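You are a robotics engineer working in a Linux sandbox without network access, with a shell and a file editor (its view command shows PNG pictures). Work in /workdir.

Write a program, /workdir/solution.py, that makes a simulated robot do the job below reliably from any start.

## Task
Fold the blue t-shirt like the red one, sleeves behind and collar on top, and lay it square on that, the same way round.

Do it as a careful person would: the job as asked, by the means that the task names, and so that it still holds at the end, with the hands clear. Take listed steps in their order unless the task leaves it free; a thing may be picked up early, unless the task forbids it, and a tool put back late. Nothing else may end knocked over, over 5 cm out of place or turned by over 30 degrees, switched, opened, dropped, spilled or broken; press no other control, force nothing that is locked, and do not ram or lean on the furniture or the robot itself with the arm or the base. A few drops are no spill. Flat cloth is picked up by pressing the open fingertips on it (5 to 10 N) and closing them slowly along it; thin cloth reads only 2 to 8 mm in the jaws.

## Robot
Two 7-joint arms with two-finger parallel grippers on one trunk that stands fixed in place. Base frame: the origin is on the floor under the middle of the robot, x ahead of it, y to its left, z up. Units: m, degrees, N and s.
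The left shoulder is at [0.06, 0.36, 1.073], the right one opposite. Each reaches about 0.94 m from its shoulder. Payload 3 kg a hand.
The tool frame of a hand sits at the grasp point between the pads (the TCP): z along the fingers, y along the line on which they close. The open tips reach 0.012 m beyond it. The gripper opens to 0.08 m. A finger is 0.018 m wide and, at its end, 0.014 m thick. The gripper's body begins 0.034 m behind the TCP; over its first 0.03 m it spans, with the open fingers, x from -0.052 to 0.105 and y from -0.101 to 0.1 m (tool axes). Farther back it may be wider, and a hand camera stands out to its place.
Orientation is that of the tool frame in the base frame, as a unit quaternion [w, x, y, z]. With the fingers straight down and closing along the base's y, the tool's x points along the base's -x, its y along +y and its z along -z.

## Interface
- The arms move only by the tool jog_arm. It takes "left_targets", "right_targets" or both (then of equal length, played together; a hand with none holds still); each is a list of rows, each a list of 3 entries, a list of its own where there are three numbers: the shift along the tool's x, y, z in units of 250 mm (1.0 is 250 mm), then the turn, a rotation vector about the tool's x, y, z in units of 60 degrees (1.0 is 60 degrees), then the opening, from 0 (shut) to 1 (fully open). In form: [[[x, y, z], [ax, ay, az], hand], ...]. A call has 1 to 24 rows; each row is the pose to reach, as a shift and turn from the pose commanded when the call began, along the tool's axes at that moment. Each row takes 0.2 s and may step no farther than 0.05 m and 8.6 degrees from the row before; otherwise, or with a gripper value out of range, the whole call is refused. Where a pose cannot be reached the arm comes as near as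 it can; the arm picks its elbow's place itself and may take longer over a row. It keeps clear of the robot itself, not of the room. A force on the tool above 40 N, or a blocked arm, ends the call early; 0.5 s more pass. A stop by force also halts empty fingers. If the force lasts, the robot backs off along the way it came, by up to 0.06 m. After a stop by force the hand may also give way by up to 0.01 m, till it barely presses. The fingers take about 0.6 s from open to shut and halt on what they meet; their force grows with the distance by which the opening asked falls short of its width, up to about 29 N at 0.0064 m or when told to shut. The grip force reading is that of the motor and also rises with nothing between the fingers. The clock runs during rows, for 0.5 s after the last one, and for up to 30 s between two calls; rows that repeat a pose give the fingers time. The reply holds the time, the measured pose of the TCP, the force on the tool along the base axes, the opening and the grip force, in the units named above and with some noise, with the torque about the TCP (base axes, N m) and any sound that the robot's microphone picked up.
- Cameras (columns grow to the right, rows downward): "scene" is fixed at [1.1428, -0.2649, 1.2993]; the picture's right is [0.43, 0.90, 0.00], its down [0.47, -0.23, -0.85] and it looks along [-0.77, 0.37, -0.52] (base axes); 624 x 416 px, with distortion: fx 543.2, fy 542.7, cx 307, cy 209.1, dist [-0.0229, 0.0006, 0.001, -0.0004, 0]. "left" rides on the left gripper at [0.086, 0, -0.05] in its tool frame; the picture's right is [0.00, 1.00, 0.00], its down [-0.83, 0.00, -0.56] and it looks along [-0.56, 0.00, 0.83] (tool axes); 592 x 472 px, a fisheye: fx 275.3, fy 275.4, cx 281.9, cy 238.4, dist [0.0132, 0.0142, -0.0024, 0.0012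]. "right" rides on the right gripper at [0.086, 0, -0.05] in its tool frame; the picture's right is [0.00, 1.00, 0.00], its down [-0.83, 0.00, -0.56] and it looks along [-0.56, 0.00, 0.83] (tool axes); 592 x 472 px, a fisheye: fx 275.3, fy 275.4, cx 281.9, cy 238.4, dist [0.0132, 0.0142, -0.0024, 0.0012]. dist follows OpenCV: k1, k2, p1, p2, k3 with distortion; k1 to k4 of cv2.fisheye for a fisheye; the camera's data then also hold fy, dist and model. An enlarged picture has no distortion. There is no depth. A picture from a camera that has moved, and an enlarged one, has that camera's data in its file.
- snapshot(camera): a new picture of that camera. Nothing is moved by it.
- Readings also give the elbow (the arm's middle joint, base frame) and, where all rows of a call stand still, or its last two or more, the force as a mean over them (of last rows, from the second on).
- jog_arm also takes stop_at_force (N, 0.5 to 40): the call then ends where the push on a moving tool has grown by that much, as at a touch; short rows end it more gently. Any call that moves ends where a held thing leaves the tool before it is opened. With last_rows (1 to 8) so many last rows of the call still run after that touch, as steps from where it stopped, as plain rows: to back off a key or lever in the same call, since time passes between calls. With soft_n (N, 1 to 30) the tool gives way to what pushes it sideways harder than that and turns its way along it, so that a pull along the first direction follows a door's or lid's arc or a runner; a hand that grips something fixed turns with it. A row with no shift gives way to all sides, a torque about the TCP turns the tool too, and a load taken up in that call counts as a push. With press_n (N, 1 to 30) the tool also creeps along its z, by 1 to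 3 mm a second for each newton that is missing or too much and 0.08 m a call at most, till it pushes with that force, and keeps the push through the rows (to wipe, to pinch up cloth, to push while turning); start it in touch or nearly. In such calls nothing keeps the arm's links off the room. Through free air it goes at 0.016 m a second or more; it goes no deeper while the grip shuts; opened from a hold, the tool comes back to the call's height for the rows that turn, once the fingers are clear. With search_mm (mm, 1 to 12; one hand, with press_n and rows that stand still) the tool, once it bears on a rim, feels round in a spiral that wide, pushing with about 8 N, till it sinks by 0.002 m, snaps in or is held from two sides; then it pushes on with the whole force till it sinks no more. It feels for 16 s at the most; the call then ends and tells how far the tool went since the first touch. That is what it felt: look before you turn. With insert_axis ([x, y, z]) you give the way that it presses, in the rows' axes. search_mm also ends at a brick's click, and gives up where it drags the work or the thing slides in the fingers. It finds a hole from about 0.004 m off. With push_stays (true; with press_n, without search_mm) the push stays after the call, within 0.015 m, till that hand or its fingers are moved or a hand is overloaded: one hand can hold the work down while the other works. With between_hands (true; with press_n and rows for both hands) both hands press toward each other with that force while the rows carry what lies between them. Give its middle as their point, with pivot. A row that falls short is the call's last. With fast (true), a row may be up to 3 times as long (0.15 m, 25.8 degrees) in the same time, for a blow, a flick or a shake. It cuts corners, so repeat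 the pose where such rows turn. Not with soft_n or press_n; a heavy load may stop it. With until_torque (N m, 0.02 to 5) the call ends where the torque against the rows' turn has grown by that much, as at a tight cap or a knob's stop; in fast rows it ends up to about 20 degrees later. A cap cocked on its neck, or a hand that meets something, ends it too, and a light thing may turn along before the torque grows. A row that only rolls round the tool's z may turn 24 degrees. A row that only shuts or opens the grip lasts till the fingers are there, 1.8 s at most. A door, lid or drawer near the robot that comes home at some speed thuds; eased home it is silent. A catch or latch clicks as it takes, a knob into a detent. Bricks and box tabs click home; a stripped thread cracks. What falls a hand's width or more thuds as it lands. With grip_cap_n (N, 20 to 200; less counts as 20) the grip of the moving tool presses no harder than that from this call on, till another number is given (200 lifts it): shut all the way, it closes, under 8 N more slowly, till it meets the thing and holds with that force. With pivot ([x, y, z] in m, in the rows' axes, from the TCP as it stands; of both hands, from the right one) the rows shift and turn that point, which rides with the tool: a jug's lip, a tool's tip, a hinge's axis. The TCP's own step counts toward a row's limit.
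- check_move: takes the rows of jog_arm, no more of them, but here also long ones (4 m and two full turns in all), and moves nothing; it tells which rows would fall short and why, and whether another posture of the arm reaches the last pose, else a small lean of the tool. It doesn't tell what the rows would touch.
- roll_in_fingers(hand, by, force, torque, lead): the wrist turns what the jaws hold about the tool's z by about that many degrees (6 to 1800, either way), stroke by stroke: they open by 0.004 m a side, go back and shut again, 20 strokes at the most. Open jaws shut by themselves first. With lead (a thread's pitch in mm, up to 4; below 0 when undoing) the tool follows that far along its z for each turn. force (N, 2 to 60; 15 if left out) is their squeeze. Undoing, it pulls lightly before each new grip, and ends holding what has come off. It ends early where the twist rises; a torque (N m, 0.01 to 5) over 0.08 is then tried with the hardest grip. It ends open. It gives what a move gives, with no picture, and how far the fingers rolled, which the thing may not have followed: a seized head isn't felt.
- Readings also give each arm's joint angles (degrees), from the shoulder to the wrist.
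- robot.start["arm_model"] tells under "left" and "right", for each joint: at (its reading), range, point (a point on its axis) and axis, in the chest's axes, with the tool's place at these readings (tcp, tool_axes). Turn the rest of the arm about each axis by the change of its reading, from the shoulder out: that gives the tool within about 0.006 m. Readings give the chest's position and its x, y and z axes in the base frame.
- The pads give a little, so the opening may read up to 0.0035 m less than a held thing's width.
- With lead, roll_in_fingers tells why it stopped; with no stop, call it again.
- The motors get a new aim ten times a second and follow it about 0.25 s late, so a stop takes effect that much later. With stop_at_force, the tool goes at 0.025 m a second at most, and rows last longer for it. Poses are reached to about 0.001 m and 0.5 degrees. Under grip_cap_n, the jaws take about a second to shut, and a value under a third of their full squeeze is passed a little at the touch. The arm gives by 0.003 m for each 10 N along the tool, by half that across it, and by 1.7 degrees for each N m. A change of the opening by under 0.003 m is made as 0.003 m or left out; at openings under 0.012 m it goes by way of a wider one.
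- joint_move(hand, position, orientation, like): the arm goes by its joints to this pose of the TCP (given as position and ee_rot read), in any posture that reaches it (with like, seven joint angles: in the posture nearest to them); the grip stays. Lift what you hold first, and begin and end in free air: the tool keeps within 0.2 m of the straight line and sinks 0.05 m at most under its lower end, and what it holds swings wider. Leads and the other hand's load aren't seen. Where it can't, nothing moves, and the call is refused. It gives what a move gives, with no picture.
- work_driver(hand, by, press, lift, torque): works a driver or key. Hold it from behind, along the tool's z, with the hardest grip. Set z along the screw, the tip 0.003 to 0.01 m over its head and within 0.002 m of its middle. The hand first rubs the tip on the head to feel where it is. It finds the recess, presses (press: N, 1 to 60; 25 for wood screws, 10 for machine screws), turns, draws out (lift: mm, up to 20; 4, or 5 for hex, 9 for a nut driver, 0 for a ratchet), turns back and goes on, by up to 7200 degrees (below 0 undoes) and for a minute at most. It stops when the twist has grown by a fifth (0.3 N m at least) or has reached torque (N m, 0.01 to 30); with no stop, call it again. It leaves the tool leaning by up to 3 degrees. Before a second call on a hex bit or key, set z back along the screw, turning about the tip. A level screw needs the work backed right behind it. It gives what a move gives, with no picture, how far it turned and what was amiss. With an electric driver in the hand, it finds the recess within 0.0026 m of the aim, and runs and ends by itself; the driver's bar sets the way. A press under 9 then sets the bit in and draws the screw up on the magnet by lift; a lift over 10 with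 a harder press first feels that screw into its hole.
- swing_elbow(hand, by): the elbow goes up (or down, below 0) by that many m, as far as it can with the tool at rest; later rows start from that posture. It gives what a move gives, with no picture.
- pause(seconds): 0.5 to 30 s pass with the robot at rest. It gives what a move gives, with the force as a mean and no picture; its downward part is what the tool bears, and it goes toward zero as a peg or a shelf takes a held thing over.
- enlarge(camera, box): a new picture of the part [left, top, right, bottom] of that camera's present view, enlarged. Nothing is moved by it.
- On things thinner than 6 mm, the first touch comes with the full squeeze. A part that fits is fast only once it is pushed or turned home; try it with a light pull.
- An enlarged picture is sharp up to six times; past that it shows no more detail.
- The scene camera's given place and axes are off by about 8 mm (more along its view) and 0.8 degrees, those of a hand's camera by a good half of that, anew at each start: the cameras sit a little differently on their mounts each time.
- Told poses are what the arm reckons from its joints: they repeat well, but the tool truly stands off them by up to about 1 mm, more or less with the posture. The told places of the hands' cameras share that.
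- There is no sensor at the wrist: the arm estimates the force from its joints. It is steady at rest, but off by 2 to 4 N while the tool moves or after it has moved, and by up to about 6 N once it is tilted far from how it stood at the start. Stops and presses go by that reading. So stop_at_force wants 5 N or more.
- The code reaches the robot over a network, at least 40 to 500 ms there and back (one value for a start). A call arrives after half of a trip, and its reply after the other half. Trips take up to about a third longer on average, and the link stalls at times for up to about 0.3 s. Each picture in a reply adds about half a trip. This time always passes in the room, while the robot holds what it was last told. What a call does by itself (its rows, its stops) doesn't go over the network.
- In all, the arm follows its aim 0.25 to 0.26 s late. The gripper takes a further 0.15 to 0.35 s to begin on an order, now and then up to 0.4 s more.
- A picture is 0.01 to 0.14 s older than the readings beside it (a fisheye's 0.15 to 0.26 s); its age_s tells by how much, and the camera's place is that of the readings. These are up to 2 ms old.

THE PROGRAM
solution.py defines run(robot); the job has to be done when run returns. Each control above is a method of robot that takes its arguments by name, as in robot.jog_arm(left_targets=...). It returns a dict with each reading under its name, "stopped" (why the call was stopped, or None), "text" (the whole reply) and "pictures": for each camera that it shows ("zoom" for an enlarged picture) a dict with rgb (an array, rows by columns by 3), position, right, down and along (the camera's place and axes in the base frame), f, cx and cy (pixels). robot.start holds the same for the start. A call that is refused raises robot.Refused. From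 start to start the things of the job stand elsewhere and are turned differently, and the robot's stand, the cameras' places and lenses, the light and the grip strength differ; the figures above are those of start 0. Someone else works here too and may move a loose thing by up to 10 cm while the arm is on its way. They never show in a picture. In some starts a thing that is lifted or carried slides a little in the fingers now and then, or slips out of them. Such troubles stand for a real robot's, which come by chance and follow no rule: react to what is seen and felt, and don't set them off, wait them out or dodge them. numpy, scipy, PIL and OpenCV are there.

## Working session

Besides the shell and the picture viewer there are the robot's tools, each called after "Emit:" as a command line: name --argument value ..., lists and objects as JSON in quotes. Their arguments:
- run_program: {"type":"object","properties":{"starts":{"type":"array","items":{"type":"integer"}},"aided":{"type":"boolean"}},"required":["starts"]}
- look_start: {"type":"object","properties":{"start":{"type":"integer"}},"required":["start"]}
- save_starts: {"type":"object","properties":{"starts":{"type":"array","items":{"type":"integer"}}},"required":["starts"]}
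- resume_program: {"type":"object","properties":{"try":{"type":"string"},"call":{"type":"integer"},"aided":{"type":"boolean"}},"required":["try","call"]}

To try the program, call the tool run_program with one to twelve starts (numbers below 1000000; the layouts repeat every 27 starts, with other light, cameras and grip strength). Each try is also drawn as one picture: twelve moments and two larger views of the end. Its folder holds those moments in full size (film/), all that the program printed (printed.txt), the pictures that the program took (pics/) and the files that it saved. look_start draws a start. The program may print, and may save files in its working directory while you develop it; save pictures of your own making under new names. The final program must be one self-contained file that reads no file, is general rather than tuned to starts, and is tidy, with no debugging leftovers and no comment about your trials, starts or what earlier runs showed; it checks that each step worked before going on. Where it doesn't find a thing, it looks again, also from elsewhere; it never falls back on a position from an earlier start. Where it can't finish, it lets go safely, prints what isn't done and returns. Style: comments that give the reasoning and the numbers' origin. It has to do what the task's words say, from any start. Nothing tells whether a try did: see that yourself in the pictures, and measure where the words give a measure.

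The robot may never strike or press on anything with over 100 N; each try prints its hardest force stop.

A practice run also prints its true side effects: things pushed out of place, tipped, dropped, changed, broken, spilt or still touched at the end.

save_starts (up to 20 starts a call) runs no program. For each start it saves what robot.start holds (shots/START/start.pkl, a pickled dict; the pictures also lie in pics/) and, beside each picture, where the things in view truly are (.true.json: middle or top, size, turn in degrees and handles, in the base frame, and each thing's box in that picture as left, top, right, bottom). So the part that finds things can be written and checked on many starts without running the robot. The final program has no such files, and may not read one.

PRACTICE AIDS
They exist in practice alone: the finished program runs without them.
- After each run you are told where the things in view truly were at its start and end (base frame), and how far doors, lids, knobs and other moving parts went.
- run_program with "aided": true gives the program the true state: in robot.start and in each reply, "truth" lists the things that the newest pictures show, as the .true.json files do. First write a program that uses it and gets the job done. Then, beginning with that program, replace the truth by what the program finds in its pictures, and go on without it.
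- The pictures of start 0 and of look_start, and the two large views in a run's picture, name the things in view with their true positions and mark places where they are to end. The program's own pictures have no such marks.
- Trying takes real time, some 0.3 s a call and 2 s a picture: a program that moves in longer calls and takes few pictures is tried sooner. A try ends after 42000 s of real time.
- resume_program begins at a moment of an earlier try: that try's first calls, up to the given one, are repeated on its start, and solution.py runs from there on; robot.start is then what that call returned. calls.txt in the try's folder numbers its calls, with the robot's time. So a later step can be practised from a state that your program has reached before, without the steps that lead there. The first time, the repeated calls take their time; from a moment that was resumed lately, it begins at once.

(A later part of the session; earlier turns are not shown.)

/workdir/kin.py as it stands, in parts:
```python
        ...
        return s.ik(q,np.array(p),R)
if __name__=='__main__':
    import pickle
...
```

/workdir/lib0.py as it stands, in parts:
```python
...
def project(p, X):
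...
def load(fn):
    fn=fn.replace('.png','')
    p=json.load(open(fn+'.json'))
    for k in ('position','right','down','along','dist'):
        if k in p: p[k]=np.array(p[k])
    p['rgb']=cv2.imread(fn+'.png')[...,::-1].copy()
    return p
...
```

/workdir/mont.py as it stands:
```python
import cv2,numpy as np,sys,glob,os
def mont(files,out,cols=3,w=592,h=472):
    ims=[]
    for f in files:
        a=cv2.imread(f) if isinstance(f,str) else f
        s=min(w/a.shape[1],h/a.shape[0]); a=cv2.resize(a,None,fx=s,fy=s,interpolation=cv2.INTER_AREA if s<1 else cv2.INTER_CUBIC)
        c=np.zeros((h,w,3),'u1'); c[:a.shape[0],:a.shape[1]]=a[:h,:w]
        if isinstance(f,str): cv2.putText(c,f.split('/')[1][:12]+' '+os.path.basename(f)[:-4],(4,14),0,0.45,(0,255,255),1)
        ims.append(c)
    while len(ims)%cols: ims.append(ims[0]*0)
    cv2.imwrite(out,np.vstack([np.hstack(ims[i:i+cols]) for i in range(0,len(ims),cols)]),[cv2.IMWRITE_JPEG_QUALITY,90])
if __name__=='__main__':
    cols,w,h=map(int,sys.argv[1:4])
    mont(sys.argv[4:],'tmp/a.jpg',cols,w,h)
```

```bash
cd /workdir; python3 mont.py 4 444 354 $(for k in 0 27 54 81 108 135 162 189 216 243 270 297; do ls runs/010_start$k/pics/*left.png | tail -1; done); cp tmp/a.jpg tmp/b.jpg; ls runs/010_start243/pics/*.png; for k in 108 135 189; do tail -n 12 runs/010_start$k/log.txt | cut -c1-260; done; python3 mont.py 4 468 354 $(ls runs/010_start243/pics/*.png | tail -n +7)
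```

```text
runs/010_start243/pics/000_left.png
runs/010_start243/pics/000_right.png
runs/010_start243/pics/000_scene.png
runs/010_start243/pics/009_right.png
runs/010_start243/pics/011_right.png
runs/010_start243/pics/013_right.png
runs/010_start243/pics/017_scene.png
runs/010_start243/pics/019_scene.png
runs/010_start243/pics/024_left.png
runs/010_start243/pics/025_scene.png
runs/010_start243/pics/033_scene.png
runs/010_start243/pics/035_scene.png
runs/010_start243/pics/039_left.png
runs/010_start243/pics/040_scene.png
runs/010_start243/pics/043_left.png
runs/010_start243/pics/051_scene.png
runs/010_start243/pics/053_scene.png
runs/010_start243/pics/055_scene.png
runs/010_start243/pics/060_left.png
runs/010_start243/pics/062_scene.png
    b.rows({h:[(P3(w[0],zs+0.012+th+0.001),w[1],g)]*2 for h,w in W.items()},press_n=n); b.log('press')
    ~~~~~~^^^^^^^^^^^^^^^^^^^^^^^^^^^^^^^^^^^^^^^^^^^^^^^^^^^^^^^^^^^^^^^^^^^^^^^^^^^^
  File "/workdir/base.py", line 35, in rows
    s.last=s.r.jog_arm(**a,**kw)
           ~~~~~~~~~~~^^^^^^^^^^
           ~~~~~~~~~~~~^^
Refused: row 1 steps farther than a row can; nothing moved

    b.rows({h:[(P3(w[0],zs+0.012+th+0.001),w[1],g)]*2 for h,w in W.items()},press_n=n); b.log('press')
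    ~~~~~~^^^^^^^^^^^^^^^^^^^^^^^^^^^^^^^^^^^^^^^^^^^^^^^^^^^^^^^^^^^^^^^^^^^^^^^^^^^^
  File "/workdir/base.py", line 35, in rows
    s.last=s.r.jog_arm(**a,**kw)
           ~~~~~~~~~~~^^^^^^^^^^
           ~~~~~~~~~~~~^^
Refused: row 1 steps farther than a row can; nothing moved

    b.rows({h:[(P3(w[0],zs+0.012+th+0.001),w[1],g)]*2 for h,w in W.items()},press_n=n); b.log('press')
    ~~~~~~^^^^^^^^^^^^^^^^^^^^^^^^^^^^^^^^^^^^^^^^^^^^^^^^^^^^^^^^^^^^^^^^^^^^^^^^^^^^
  File "/workdir/base.py", line 35, in rows
    s.last=s.r.jog_arm(**a,**kw)
           ~~~~~~~~~~~^^^^^^^^^^
           ~~~~~~~~~~~~^^
Refused: row 1 steps farther than a row can; nothing moved
```

View /workdir/tmp/b.jpg

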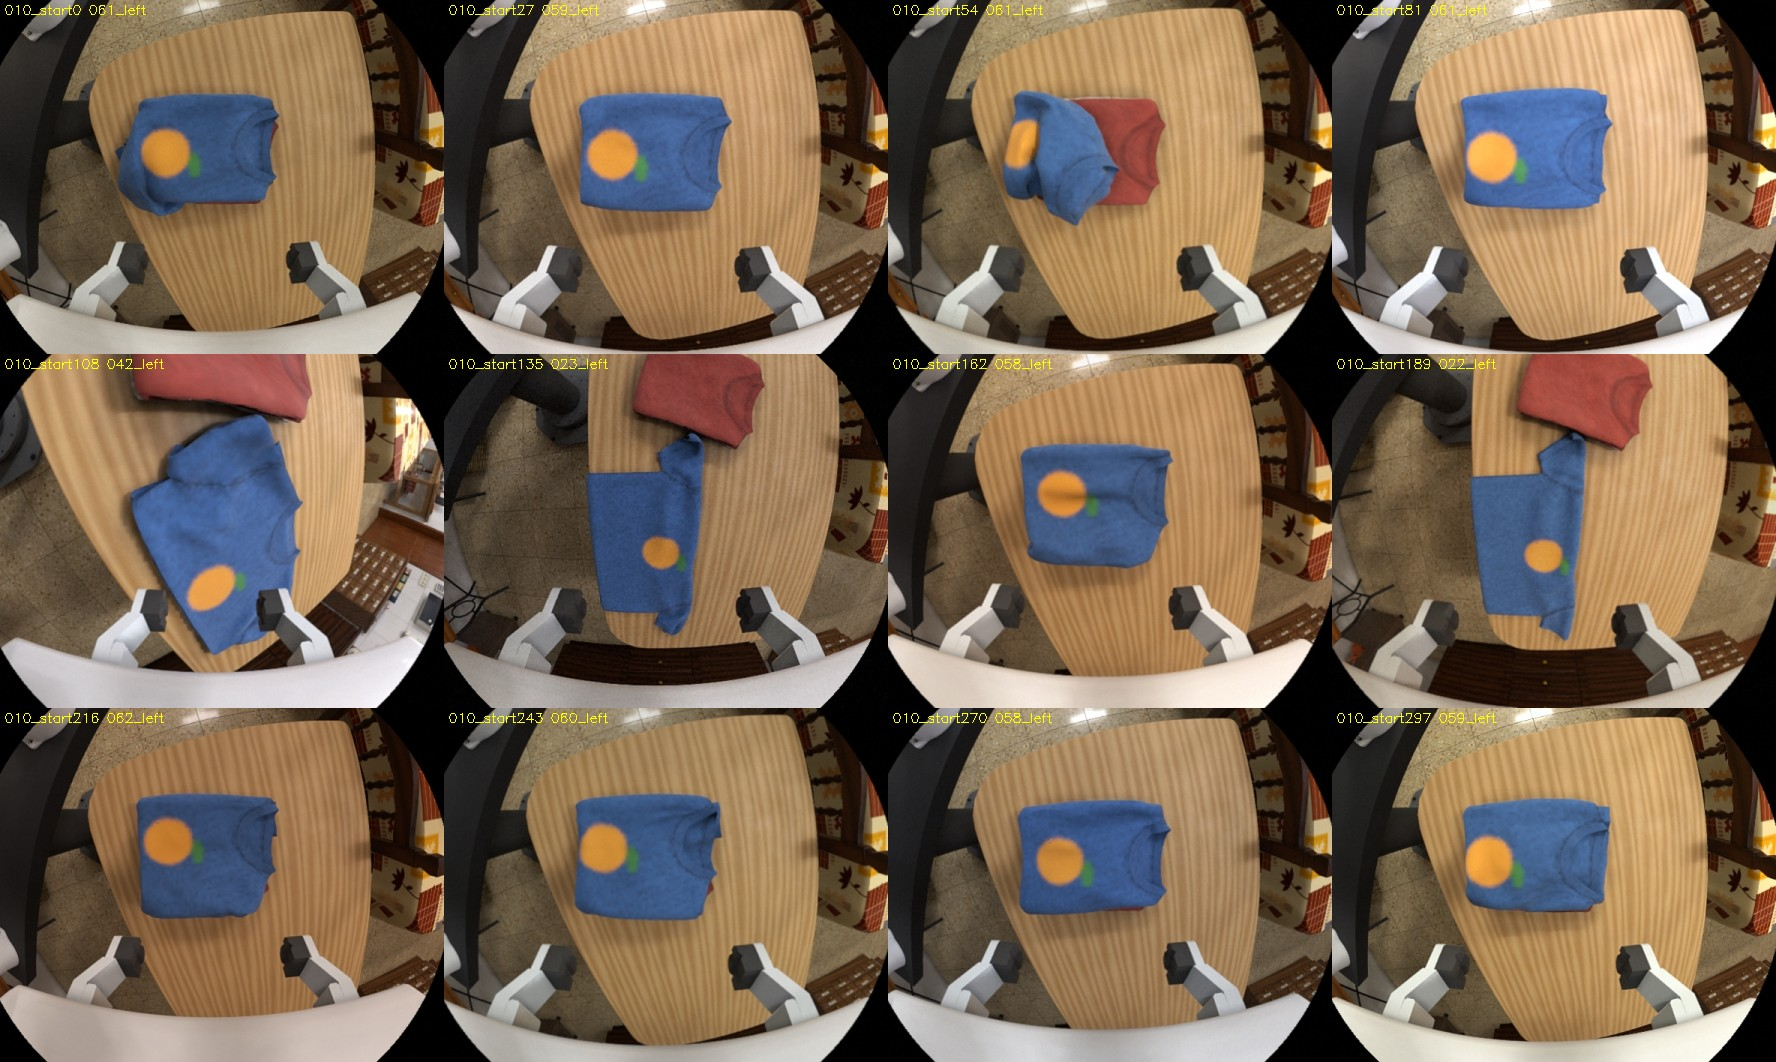

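View /workdir/tmp/a.jpg

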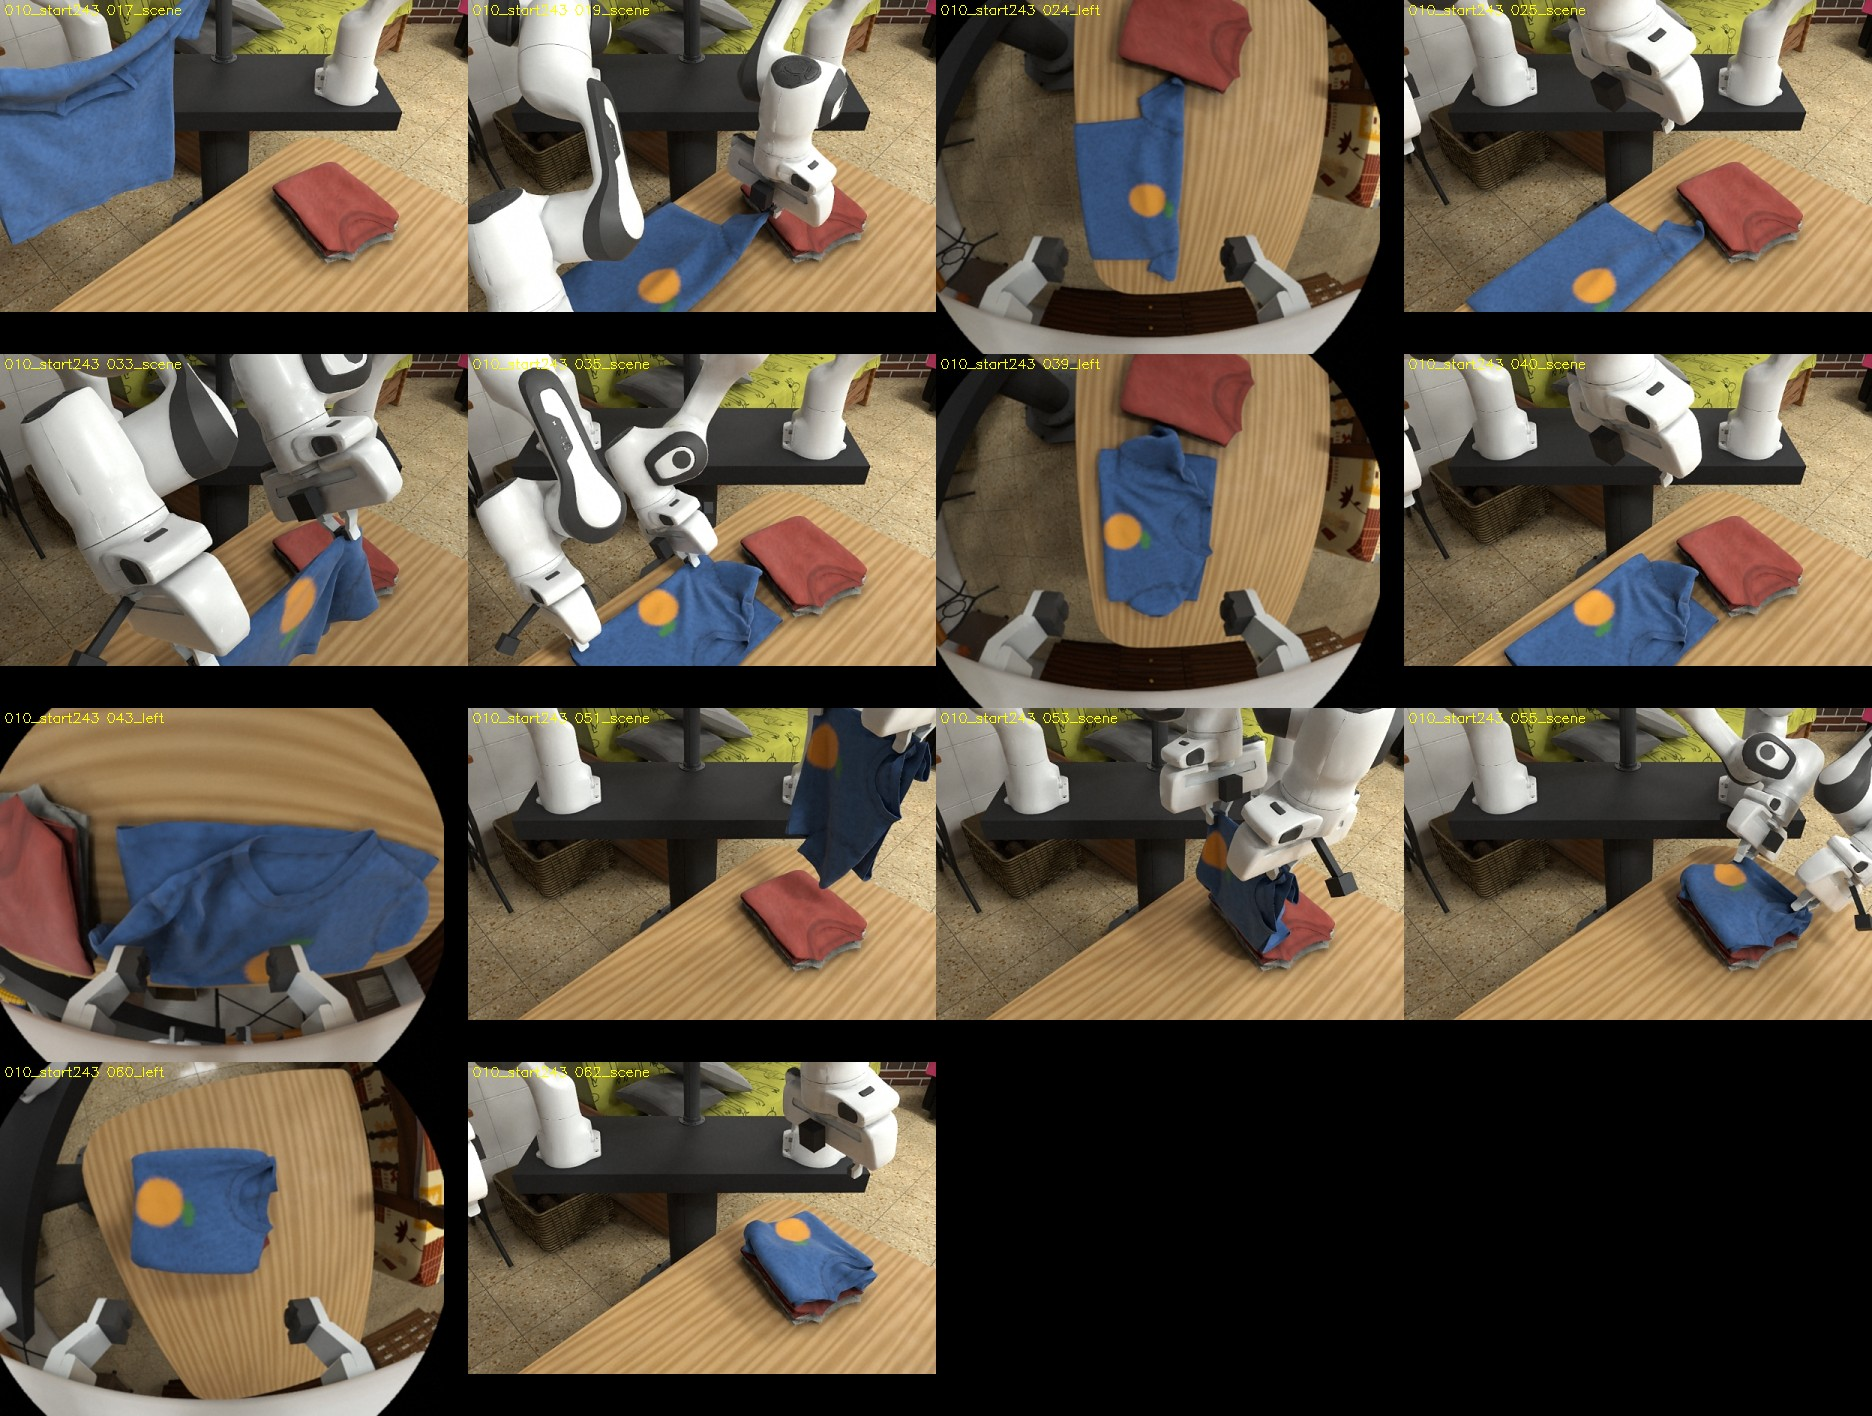

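```bash
cd /workdir; cp solution.py exp010.py; for k in 108 135 189; do grep -B4 Traceback runs/010_start$k/log.txt | cut -c1-330; done; for k in 0 27 54 81 162 216 243 270 297; do echo $k; grep -E "pinch|short|stop" runs/010_start$k/log.txt | cut -c9-200; done; head -c 900 runs/010_start0/log.txt
cat > v10.py <<'EOF'
from lib0 import *
import glob, mont, sys
O=np.array([0.235,0.245]); U=np.array([1,-1])/2**.5; V=np.array([1,1])/2**.5
def uvview(f,z=0.735,u0=0.25,u1=0.85,v0=-0.05,v1=0.35,res=0.001,O=O,U=U,V=V):
    p=load(f); us=np.arange(u0,u1,res); vs=np.arange(v1,v0,-res)
    XY=O+us[None,:,None]*U+vs[:,None,None]*V
    X=np.concatenate([XY,np.full(XY.shape[:2]+(1,),z)],-1)
    u,v,ok=project(p,X); a=cv2.remap(p['rgb'],u.astype('f4'),v.astype('f4'),cv2.INTER_CUBIC)[...,::-1].copy()
    for x in np.arange(np.ceil(u0*20)/20,u1,0.05): a[::3,int((x-u0)/res)]=0; cv2.putText(a,'%d'%round(x*100),(int((x-u0)/res),12),0,0.35,(0,0,0))
    for y in np.arange(np.ceil(v0*20+.01)/20,v1,0.05): a[int((v1-y)/res),::3]=0; cv2.putText(a,'%d'%round(y*100),(0,int((v1-y)/res)),0,0.35,(0,0,0))
    cv2.putText(a,f.split('/')[1],(20,30),0,0.5,(0,0,255))
    return a
if __name__=='__main__':
    ims=[]
    for k in (0,27,54,81,108,162,216,270,297):
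        fs=sorted(glob.glob(f'runs/010_start{k}/pics/*left.png')); ims.append(uvview(fs[2]))
    for k in (27,162,216):
        fs=sorted(glob.glob(f'runs/010_start{k}/pics/*left.png')); ims.append(uvview(fs[1]))
    mont.mont(ims,'tmp/a.jpg',3,600,400)
EOF
python3 v10.py
```

```text
[ 1058] t=60.2 path  l:[0.53, -0.004, 0.868] Fz-1.5 w0.05 r:[0.648, -0.212, 0.878] Fz-1.1 w0.0498  left hand out of reach, approached as far as the arm can: row 1 (row 1: the arm would meet the other arm; short by 0.011 m and 6.0 degrees)
[ 1059] t=61.6 path  l:[0.538, 0.002, 0.866] Fz0.6 w0.05 r:[0.64, -0.194, 0.873] Fz-1.9 w0.0498  left hand out of reach, approached as far as the arm can: row 1 (row 1: the arm would meet the other arm; short by 0.007 m and 3.0 degrees)
    pics/042_left.png [[0.652, 0.152, 0.732], [0.853, -0.072, 0.741], [0.814, -0.126, 0.731], [0.6, 0.132, 0.731]] [0.769, 0.065, 0.732] 0.51 0.773
[ 1061] t=62.8 path  l:[0.544, 0.006, 0.86] Fz0.5 w0.05 r:[0.64, -0.194, 0.873] Fz-2.2 w0.0498  left hand out of reach, approached as far as the arm can: row 1 (row 1: the arm would meet the other arm; short by 0.009 m and 4.0 degrees) right hand out of reach, approached as far as the arm can: row 1 (row 1: the arm would meet th
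Traceback (most recent call last):
[  690] t=39.1 path  l:[0.59, 0.017, 0.833] Fz-0.3 w0.0321 r:[0.772, -0.166, 0.821] Fz-0.6 w0.0324  left hand out of reach, approached as far as the arm can: row 4 (row 4: the arm would meet the other arm; short by 0.013 m and 1.0 degrees)
[  692] t=41.2 path  l:[0.589, 0.018, 0.8] Fz0.0 w0.0321 r:[0.772, -0.165, 0.785] Fz0.9 w0.0324  left hand out of reach, approached as far as the arm can: row 1 (row 1: the arm would meet the other arm; short by 0.008 m and 0.0 degrees)
Traceback (most recent call last):
[  577] t=35.5 path  l:[0.584, 0.0, 0.834] Fz0.3 w0.044 r:[0.764, -0.188, 0.822] Fz-0.9 w0.044  left hand out of reach, approached as far as the arm can: row 4 (row 4: the arm would meet the other arm; short by 0.015 m and 1.0 degrees)
[  578] t=37.0 path  l:[0.582, -0.0, 0.804] Fz-1.6 w0.044 r:[0.764, -0.185, 0.786] Fz0.0 w0.044  left hand out of reach, approached as far as the arm can: row 1 (row 1: the arm would meet the other arm; short by 0.01 m and 0.0 degrees)
Traceback (most recent call last):
0
t=13.2 pinch l:[0.553, -0.001, 0.745] Fz6.0 w0.0034 r:[0.47, -0.3, 1.05] Fz-4.3 w0.0799 
t=51.0 pinch l:[0.584, 0.01, 0.746] Fz6.5 w0.0031 r:[0.782, -0.188, 0.745] Fz5.8 w0.0029 
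t=77.5 pinch l:[0.677, 0.097, 0.747] Fz4.8 w0.0041 r:[0.56, -0.017, 0.748] Fz6.3 w0.0038 
27
t=13.2 pinch l:[0.552, -0.0, 0.745] Fz5.6 w0.003 r:[0.47, -0.301, 1.05] Fz2.2 w0.0799 
t=47.5 pinch l:[0.581, -0.002, 0.746] Fz5.7 w0.0043 r:[0.765, -0.186, 0.745] Fz6.8 w0.004 
t=70.7 pinch l:[0.676, 0.098, 0.748] Fz5.8 w0.0066 r:[0.56, -0.018, 0.748] Fz5.8 w0.0046 
t=84.3 path  l:[0.537, 0.372, 0.86] Fz-0.2 w0.0281 r:[0.377, 0.282, 0.852] Fz-0.5 w0.0281  right hand out of reach, approached as far as the arm can: row 2 (row 2: the arm would meet the other
54
t=11.2 pinch l:[0.552, -0.001, 0.745] Fz6.5 w0.003 r:[0.47, -0.299, 1.05] Fz1.2 w0.0802 
t=50.4 pinch l:[0.591, 0.016, 0.746] Fz6.3 w0.0034 r:[0.79, -0.181, 0.745] Fz6.1 w0.0042 
t=76.1 pinch l:[0.676, 0.098, 0.746] Fz6.3 w0.0 r:[0.561, -0.02, 0.748] Fz6.2 w0.0065 
81
t=10.7 pinch l:[0.553, -0.001, 0.745] Fz6.0 w0.0034 r:[0.47, -0.3, 1.05] Fz-0.4 w0.0801 
t=47.5 pinch l:[0.582, 0.012, 0.746] Fz5.6 w0.0031 r:[0.766, -0.171, 0.745] Fz6.0 w0.0042 
t=72.7 pinch l:[0.676, 0.096, 0.747] Fz5.7 w0.0067 r:[0.56, -0.018, 0.748] Fz6.2 w0.0062 
t=86.6 path  l:[0.538, 0.373, 0.861] Fz-1.4 w0.0283 r:[0.379, 0.282, 0.852] Fz1.0 w0.028  right hand out of reach, approached as far as the arm can: row 2 (row 2: the arm would meet the other 
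162
t=10.3 pinch l:[0.552, -0.001, 0.745] Fz6.8 w0.0029 r:[0.47, -0.3, 1.05] Fz0.0 w0.0799 
t=42.4 pinch l:[0.59, 0.002, 0.746] Fz4.9 w0.0029 r:[0.79, -0.195, 0.745] Fz5.4 w0.0029 
t=65.6 pinch l:[0.676, 0.098, 0.747] Fz7.3 w0.0062 r:[0.56, -0.018, 0.748] Fz10.2 w0.0052 
216
t=11.1 pinch l:[0.553, -0.002, 0.745] Fz5.0 w0.0035 r:[0.47, -0.3, 1.05] Fz4.4 w0.08 
t=54.2 pinch l:[0.6, 0.008, 0.745] Fz5.9 w0.0042 r:[0.798, -0.19, 0.745] Fz6.3 w0.0018 
t=83.1 pinch l:[0.678, 0.096, 0.746] Fz9.4 w0.0067 r:[0.56, -0.017, 0.748] Fz8.7 w0.007 
243
t=13.2 pinch l:[0.553, -0.002, 0.745] Fz5.9 w0.0031 r:[0.47, -0.3, 1.051] Fz2.2 w0.0801 
t=51.3 pinch l:[0.592, 0.002, 0.746] Fz7.2 w0.0044 r:[0.776, -0.181, 0.745] Fz5.8 w0.0047 
t=76.6 pinch l:[0.677, 0.097, 0.746] Fz9.0 w0.0065 r:[0.562, -0.018, 0.748] Fz9.3 w0.0068 
t=96.8 path  l:[0.539, 0.372, 0.86] Fz-0.2 w0.0281 r:[0.376, 0.28, 0.852] Fz0.0 w0.0283  right hand out of reach, approached as far as the arm can: row 2 (row 2: the arm would meet the other a
270
t=9.8 pinch l:[0.553, -0.001, 0.745] Fz4.4 w0.0032 r:[0.47, -0.301, 1.05] Fz3.2 w0.08 
t=40.5 pinch l:[0.573, 0.005, 0.746] Fz8.3 w0.0035 r:[0.772, -0.191, 0.744] Fz5.8 w0.0032 
t=64.8 pinch l:[0.677, 0.098, 0.747] Fz9.1 w0.0062 r:[0.56, -0.018, 0.747] Fz7.5 w0.0046 
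297
t=9.8 pinch l:[0.552, -0.001, 0.744] Fz4.7 w0.0036 r:[0.47, -0.301, 1.05] Fz0.9 w0.0799 
t=47.7 pinch l:[0.593, 0.015, 0.746] Fz5.9 w0.0061 r:[0.778, -0.168, 0.746] Fz6.0 w0.0058 
t=70.2 pinch l:[0.677, 0.096, 0.747] Fz9.7 w0.0072 r:[0.561, -0.016, 0.748] Fz9.0 w0.0065 
t=84.1 path  l:[0.539, 0.372, 0.859] Fz-0.8 w0.0277 r:[0.378, 0.281, 0.852] Fz-1.2 w0.0277  right hand out of reach, approached as far as the arm can: row 2 (row 2: the arm would meet the othe
{'name': 'folded red t-shirt', 'centre': [0.528, 0.227, 0.761], 'size': [0.189, 0.229, 0.021], 'yaw': -61.0, 'tilt': 0, 'foot_top_z': [0.751, 0.772]}
[    3] t=5.0 path  l:[0.552, -0.0, 0.85] Fz0.1 w0.048 r:[0.47, -0.3, 1.051] Fz-3.5 w0.0799 
[   12] t=6.3 path  l:[0.552, -0.001, 0.752] Fz-0.7 w0.048 r:[0.47, -0.3, 1.051] Fz-4.1 w0.0799 
[   32] t=7.3 press l:[0.554, -0.0, 0.744] Fz12.5 w0.048 r:[0.47, -0.3, 1.051] Fz-4.4 w0.0799 
[  190] t=13.2 pinch l:[0.553, -0.001, 0.745] Fz6.0 w0.0034 r:[0.47, -0.3, 1.05] Fz-4.3 w0.0799 
[  318] t=18.3 path  l:[0.462, 0.08, 1.446] Fz-2.6 w0.0031 r:[0.47, -0.3, 1.051] Fz-3.1 w0.0799 
    pics/009_right.png [[0.477, 0.059, 1.093], [0.448, 0.074, 0.942], [0.539, 0.009, 0.988], [0.463, 0.086, 1.437]] [0.502, 0.103, 1.208] 0.14 1.446
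[  348] t=20.2 path  l:[0.462, 0.079, 1.446] Fz-0.4 w0.0031 r:[0.539, -0.121, 1.002] Fz-4.6 w0.0799 
    pics/011_right.pn
```

View /workdir/tmp/a.jpg

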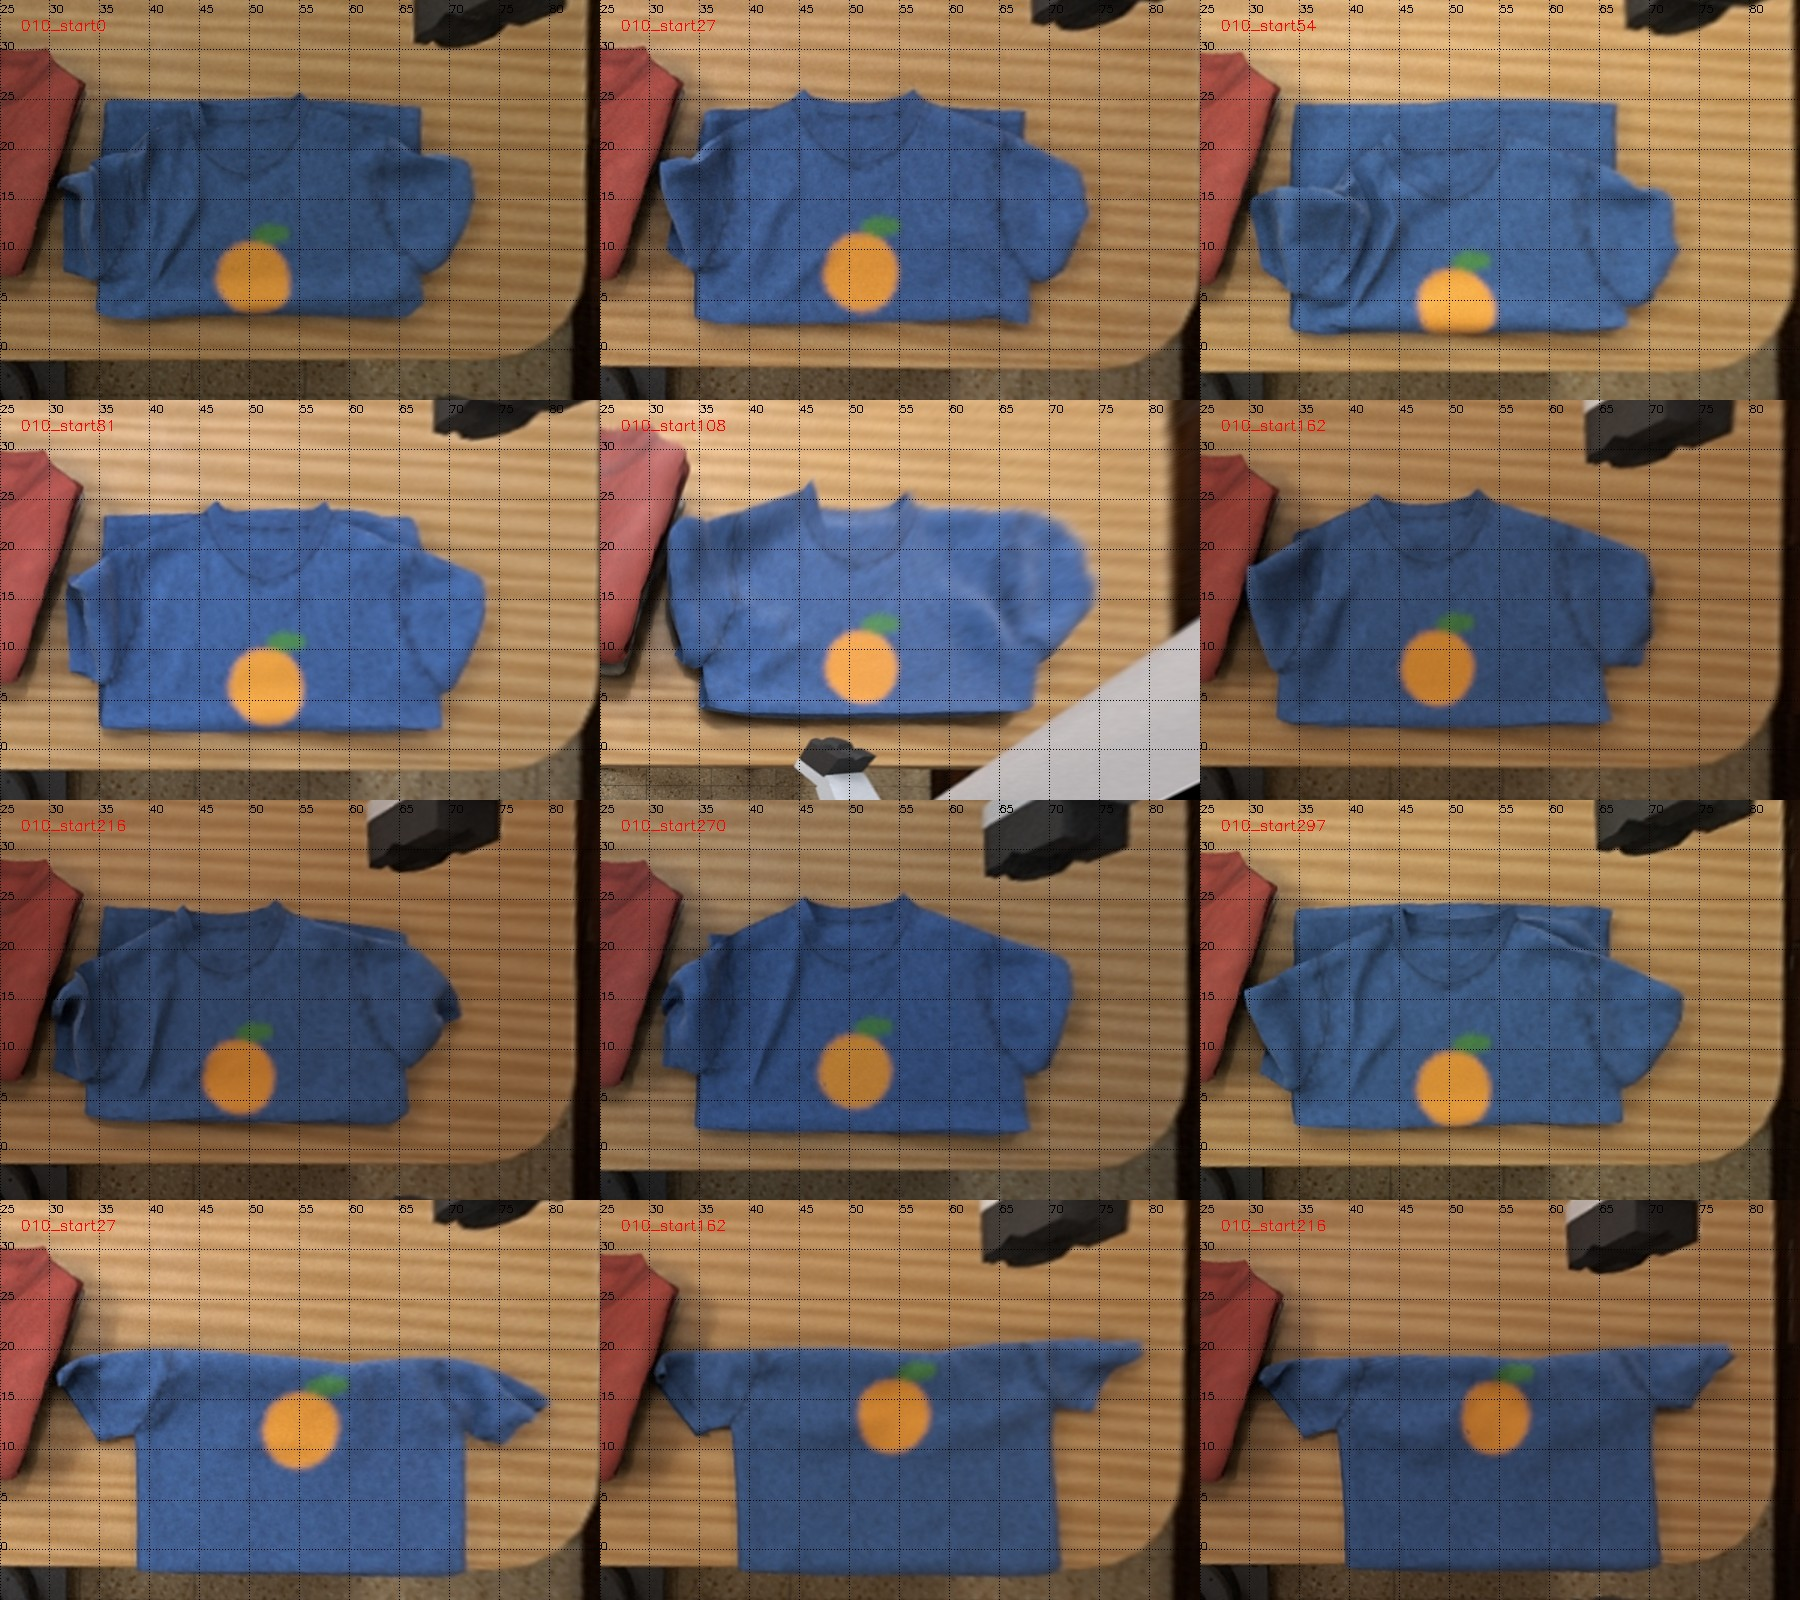

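```bash
cd /workdir; cat > lay.py <<'EOF'
import pickle, json, glob, numpy as np
for k in range(27):
    s=pickle.load(open(f'shots/{k}/start.pkl','rb'))
    T={}
    for f in glob.glob(f'shots/{k}/**/*.true.json',recursive=True):
        j=json.load(open(f)); j=j if isinstance(j,list) else j.get('things',j)
        for t in j: T[t['name']]=t
    b=T.get('blue t-shirt'); r=T.get('folded red t-shirt')
    print(k,np.round(s['left_position'],2),np.round(s['right_position'],2),'heap',b and b['centre'][:2],'S1',b and b['own_corners'][3][:2],'pile',r and r['centre'],r and r['yaw']+90, r and r['size'], np.round(s['chest position'],2))
EOF
python3 lay.py; cat kin.py
```

```text
0 [0.62 0.23 1.08] [ 0.61 -0.2   1.05] heap [0.666, -0.018] S1 [0.545, 0.006] pile [0.528, 0.227, 0.761] 29.0 [0.189, 0.229, 0.021] [0.   0.   1.07]
1 [0.48 0.22 0.98] [ 0.64 -0.23  1.08] heap [0.62, -0.026] S1 [0.507, 0.022] pile [0.416, 0.213, 0.761] 38.0 [0.189, 0.229, 0.021] [-0.   -0.    1.07]
2 [0.6  0.22 1.08] [ 0.51 -0.27  1.01] heap [0.701, -0.114] S1 [0.6, -0.044] pile [0.499, 0.156, 0.761] 37.0 [0.189, 0.229, 0.021] [0.   0.   1.07]
3 [0.57 0.23 1.  ] [ 0.61 -0.32  1.01] heap [0.634, -0.046] S1 [0.512, -0.035] pile [0.5, 0.188, 0.761] 32.0 [0.189, 0.229, 0.021] [0.   0.   1.07]
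4 [0.52 0.17 1.  ] [ 0.5  -0.22  1.  ] heap [0.556, 0.009] S1 [0.445, 0.063] pile [0.47, 0.283, 0.761] 75.0 [0.189, 0.229, 0.021] [-0.   -0.    1.07]
5 [ 0.6  -0.04  1.04] [ 0.34 -0.52  1.07] heap [0.446, -0.419] S1 [0.45, -0.296] pile [0.445, -0.12, 0.761] -9.0 [0.189, 0.229, 0.021] [-0.    0.    1.07]
6 [0.57 0.16 1.08] [ 0.49 -0.35  1.07] heap [0.699, -0.142] S1 [0.585, -0.093] pile [0.498, 0.1, 0.761] 25.0 [0.189, 0.229, 0.021] [0.   0.   1.07]
7 [0.62 0.27 0.99] [ 0.54 -0.18  1.08] heap [0.717, 0.09] S1 [0.658, 0.198] pile [0.781, 0.405, 0.761] -7.0 [0.189, 0.229, 0.021] [-0.   -0.    1.07]
8 [0.51 0.18 1.06] [ 0.49 -0.23  1.04] heap [0.661, 0.014] S1 [0.538, 0.02] pile [0.512, 0.266, 0.761] 25.0 [0.189, 0.229, 0.021] [0.   0.   1.07]
9 [0.5  0.15 1.06] [ 0.57 -0.31  1.05] heap [0.592, -0.077] S1 [0.497, 0.001] pile [0.409, 0.202, 0.761] 56.0 [0.189, 0.229, 0.021] [-0.   -0.    1.07]
10 [0.51 0.25 1.  ] [ 0.57 -0.17  1.08] heap [0.634, -0.008] S1 [0.528, 0.054] pile [0.473, 0.329, 0.761] 41.0 [0.189, 0.229, 0.021] [-0.    0.    1.07]
11 [0.54 0.22 1.04] [ 0.54 -0.21  1.  ] heap [0.683, -0.051] S1 [0.565, -0.014] pile [0.485, 0.229, 0.761] 64.0 [0.189, 0.229, 0.021] [-0.    0.    1.07]
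12 [0.66 0.22 1.08] [ 0.58 -0.28  1.03] heap [0.719, -0.076] S1 [0.63, 0.009] pile [0.563, 0.093, 0.761] 44.0 [0.189, 0.229, 0.021] [-0.   -0.    1.07]
13 [0.58 0.29 1.04] [ 0.54 -0.17  1.02] heap [0.683, 0.032] S1 [0.566, 0.071] pile [0.468, 0.246, 0.761] 54.0 [0.189, 0.229, 0.021] [-0.    0.    1.07]
14 [0.54 0.17 1.07] [ 0.47 -0.23  1.08] heap [0.673, -0.081] S1 [0.554, -0.047] pile [0.442, 0.159, 0.761] 70.0 [0.189, 0.229, 0.021] [-0.   -0.    1.07]
15 [ 0.48 -0.03  1.09] [ 0.33 -0.46  1.09] heap [0.479, -0.429] S1 [0.44, -0.312] pile [0.494, -0.092, 0.761] -3.0 [0.189, 0.229, 0.021] [-0.   -0.    1.07]
16 [0.67 0.17 1.05] [ 0.44 -0.29  1.  ] heap [0.645, -0.087] S1 [0.546, -0.014] pile [0.496, 0.188, 0.761] 48.0 [0.189, 0.229, 0.021] [0.   0.   1.07]
17 [0.55 0.22 1.02] [ 0.64 -0.16  1.01] heap [0.629, 0.071] S1 [0.525, 0.137] pile [0.461, 0.3, 0.761] 65.0 [0.189, 0.229, 0.021] [ 0.   -0.    1.07]
18 [0.57 0.19 1.02] [ 0.6  -0.34  1.02] heap [0.683, -0.067] S1 [0.561, -0.052] pile [0.482, 0.248, 0.761] 48.0 [0.189, 0.229, 0.021] [ 0.   -0.    1.07]
19 [ 0.48 -0.04  1.01] [ 0.41 -0.53  1.01] heap [0.421, -0.431] S1 [0.401, -0.31] pile [0.542, -0.147, 0.761] 8.0 [0.189, 0.229, 0.021] [-0.   -0.    1.07]
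20 [0.56 0.36 1.07] [ 0.58 -0.17  1.04] heap [0.658, 0.077] S1 [0.577, 0.169] pile [0.516, 0.403, 0.761] 36.0 [0.189, 0.229, 0.021] [-0.    0.    1.07]
21 [0.57 0.15 1.06] [ 0.51 -0.32  1.09] heap [0.623, -0.1] S1 [0.513, -0.044] pile [0.488, 0.189, 0.761] 52.0 [0.189, 0.229, 0.021] [-0.    0.    1.07]
22 [0.51 0.19 1.06] [ 0.5  -0.23  1.  ] heap [0.659, -0.005] S1 [0.558, 0.065] pile [0.524, 0.224, 0.761] 64.0 [0.189, 0.229, 0.021] [ 0.   -0.    1.07]
23 [0.51 0.21 1.  ] [ 0.5  -0.27  1.03] heap [0.623, -0.079] S1 [0.509, -0.032] pile [0.443, 0.183, 0.761] 59.0 [0.189, 0.229, 0.021] [0.   0.   1.07]
24 [0.49 0.16 1.06] [ 0.6  -0.28  1.09] heap [0.647, 0.007] S1 [0.543, 0.073] pile [0.517, 0.221, 0.761] 49.0 [0.189, 0.229, 0.021] [0.   0.   1.07]
25 [0.6  0.33 1.05] [ 0.53 -0.2   1.03] heap [0.713, 0.083] S1 [0.603, 0.138] pile [0.503, 0.29, 0.761] 32.0 [0.189, 0.229, 0.021] [0.   0.   1.07]
26 [0.67 0.15 1.09] [ 0.54 -0.36  1.05] heap [0.649, -0.069] S1 [0.53, -0.041] pile [0.491, 0.155, 0.761] 49.0 [0.189, 0.229, 0.021] [-0.    0.    1.07]
import numpy as np
from base import orient, Rot
def rodr(a,t):
    K=np.array([[0,-a[2],a[1]],[a[2],0,-a[0]],[-a[1],a[0],0]]); return np.eye(3)+np.sin(t)*K+(1-np.cos(t))*K@K
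class Arm:
    def __init__(s,m,chest=(0,0,1.073)):
        s.at=np.radians(m['at']); s.lim=np.radians(m['range']); s.pt=np.array(m['point'])+chest
        s.ax=np.array(m['axis']); s.ax/=np.linalg.norm(s.ax,axis=1)[:,None]; s.tcp=np.array(m['tcp'])+chest; s.R=np.array(m['tool_axes']).T
    def fk(s,q):
        R=np.eye(3); t=np.zeros(3); P=[];A=[]
        for i in range(7):
            P.append(R@s.pt[i]+t); A.append(R@s.ax[i])
            Ri=rodr(s.ax[i],q[i]-s.at[i]); t=t+R@(s.pt[i]-Ri@s.pt[i]); R=R@Ri
        p=R@s.tcp+t; P=np.array(P);A=np.array(A)
        return p,R@s.R,np.vstack([np.cross(A,p-P).T,A.T*0.3]),P
    def ik(s,q,p,R,n=30):
        q=q.copy(); mid=s.lim.mean(1); half=(s.lim[:,1]-s.lim[:,0])/2
        for _ in range(n):
            pp,RR,J,_=s.fk(q); e=np.r_[p-pp,0.3*Rot.from_matrix(R@RR.T).as_rotvec()]
            Ji=J.T@np.linalg.inv(J@J.T+1e-3*np.eye(6))
            g=-0.1*((q-mid)/half)**3
            q=np.clip(q+Ji@e+(np.eye(7)-np.linalg.pinv(J)@J)@g,s.lim[:,0],s.lim[:,1])
        pp,RR,J,P=s.fk(q)
        return q,np.linalg.norm(p-pp),np.degrees(Rot.from_matrix(R@RR.T).magnitude()),P
    def go(s,q,p,R):
        p0,R0,_,_=s.fk(q); rv=Rot.from_matrix(R0.T@R).as_rotvec()
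        for k in np.linspace(0.1,1,10): q,e,a,P=s.ik(q,p0+(np.array(p)-p0)*k,R0@Rot.from_rotvec(rv*k).as_matrix(),6)
        return s.ik(q,np.array(p),R)
if __name__=='__main__':
    import pickle
    d=pickle.load(open('shots/0/start.pkl','rb'))
    A={h:Arm(d['arm_model'][h]) for h in ('left','right')}
    for h,p,o in [('left',[0.4,0.4,1.15],(-55,70)),('right',[.45,-.1,1.45],(90,0)),('right',[.45,-.1,1.45],(0,0)),('right',[.45,-.1,1.45],(170,0)),('right',[.45,-.1,1.45],(-90,0)),('left',[.45,-.1,.97],(-50,90)),('left',[.45,-.1,.97],(-90,90)),('left',[.45,-.1,.97],(-20,90)),('left',[.45,-.1,.97],(-50,75)),('left',[.45,-.1,1.17],(-50,90)),('left',[.45,.15,.97],(-90,90)),('left',[.35,.1,.97],(-70,80)),('left',[.55,0,.97],(-60,80)),('left',[.45,.1,1.45],(-170,0)),('left',[.45,.1,1.45],(100,0))]:
        q,e,a,P=A[h].go(A[h].at,p,orient(*o)); print(h,p,o,np.degrees(q).round(),round(e,3),round(a,1),'elbow',P[3].round(2),'wrist',P[4].round(2))
    import json
    print(np.degrees(A['right'].go(A['right'].at,[0.6592, -0.0204, 1.0008],orient(30,0))[0]).round(), 'real [19.1, 29.0, 12.8, 89.0, -6.9, 63.0, 3.5]')
```

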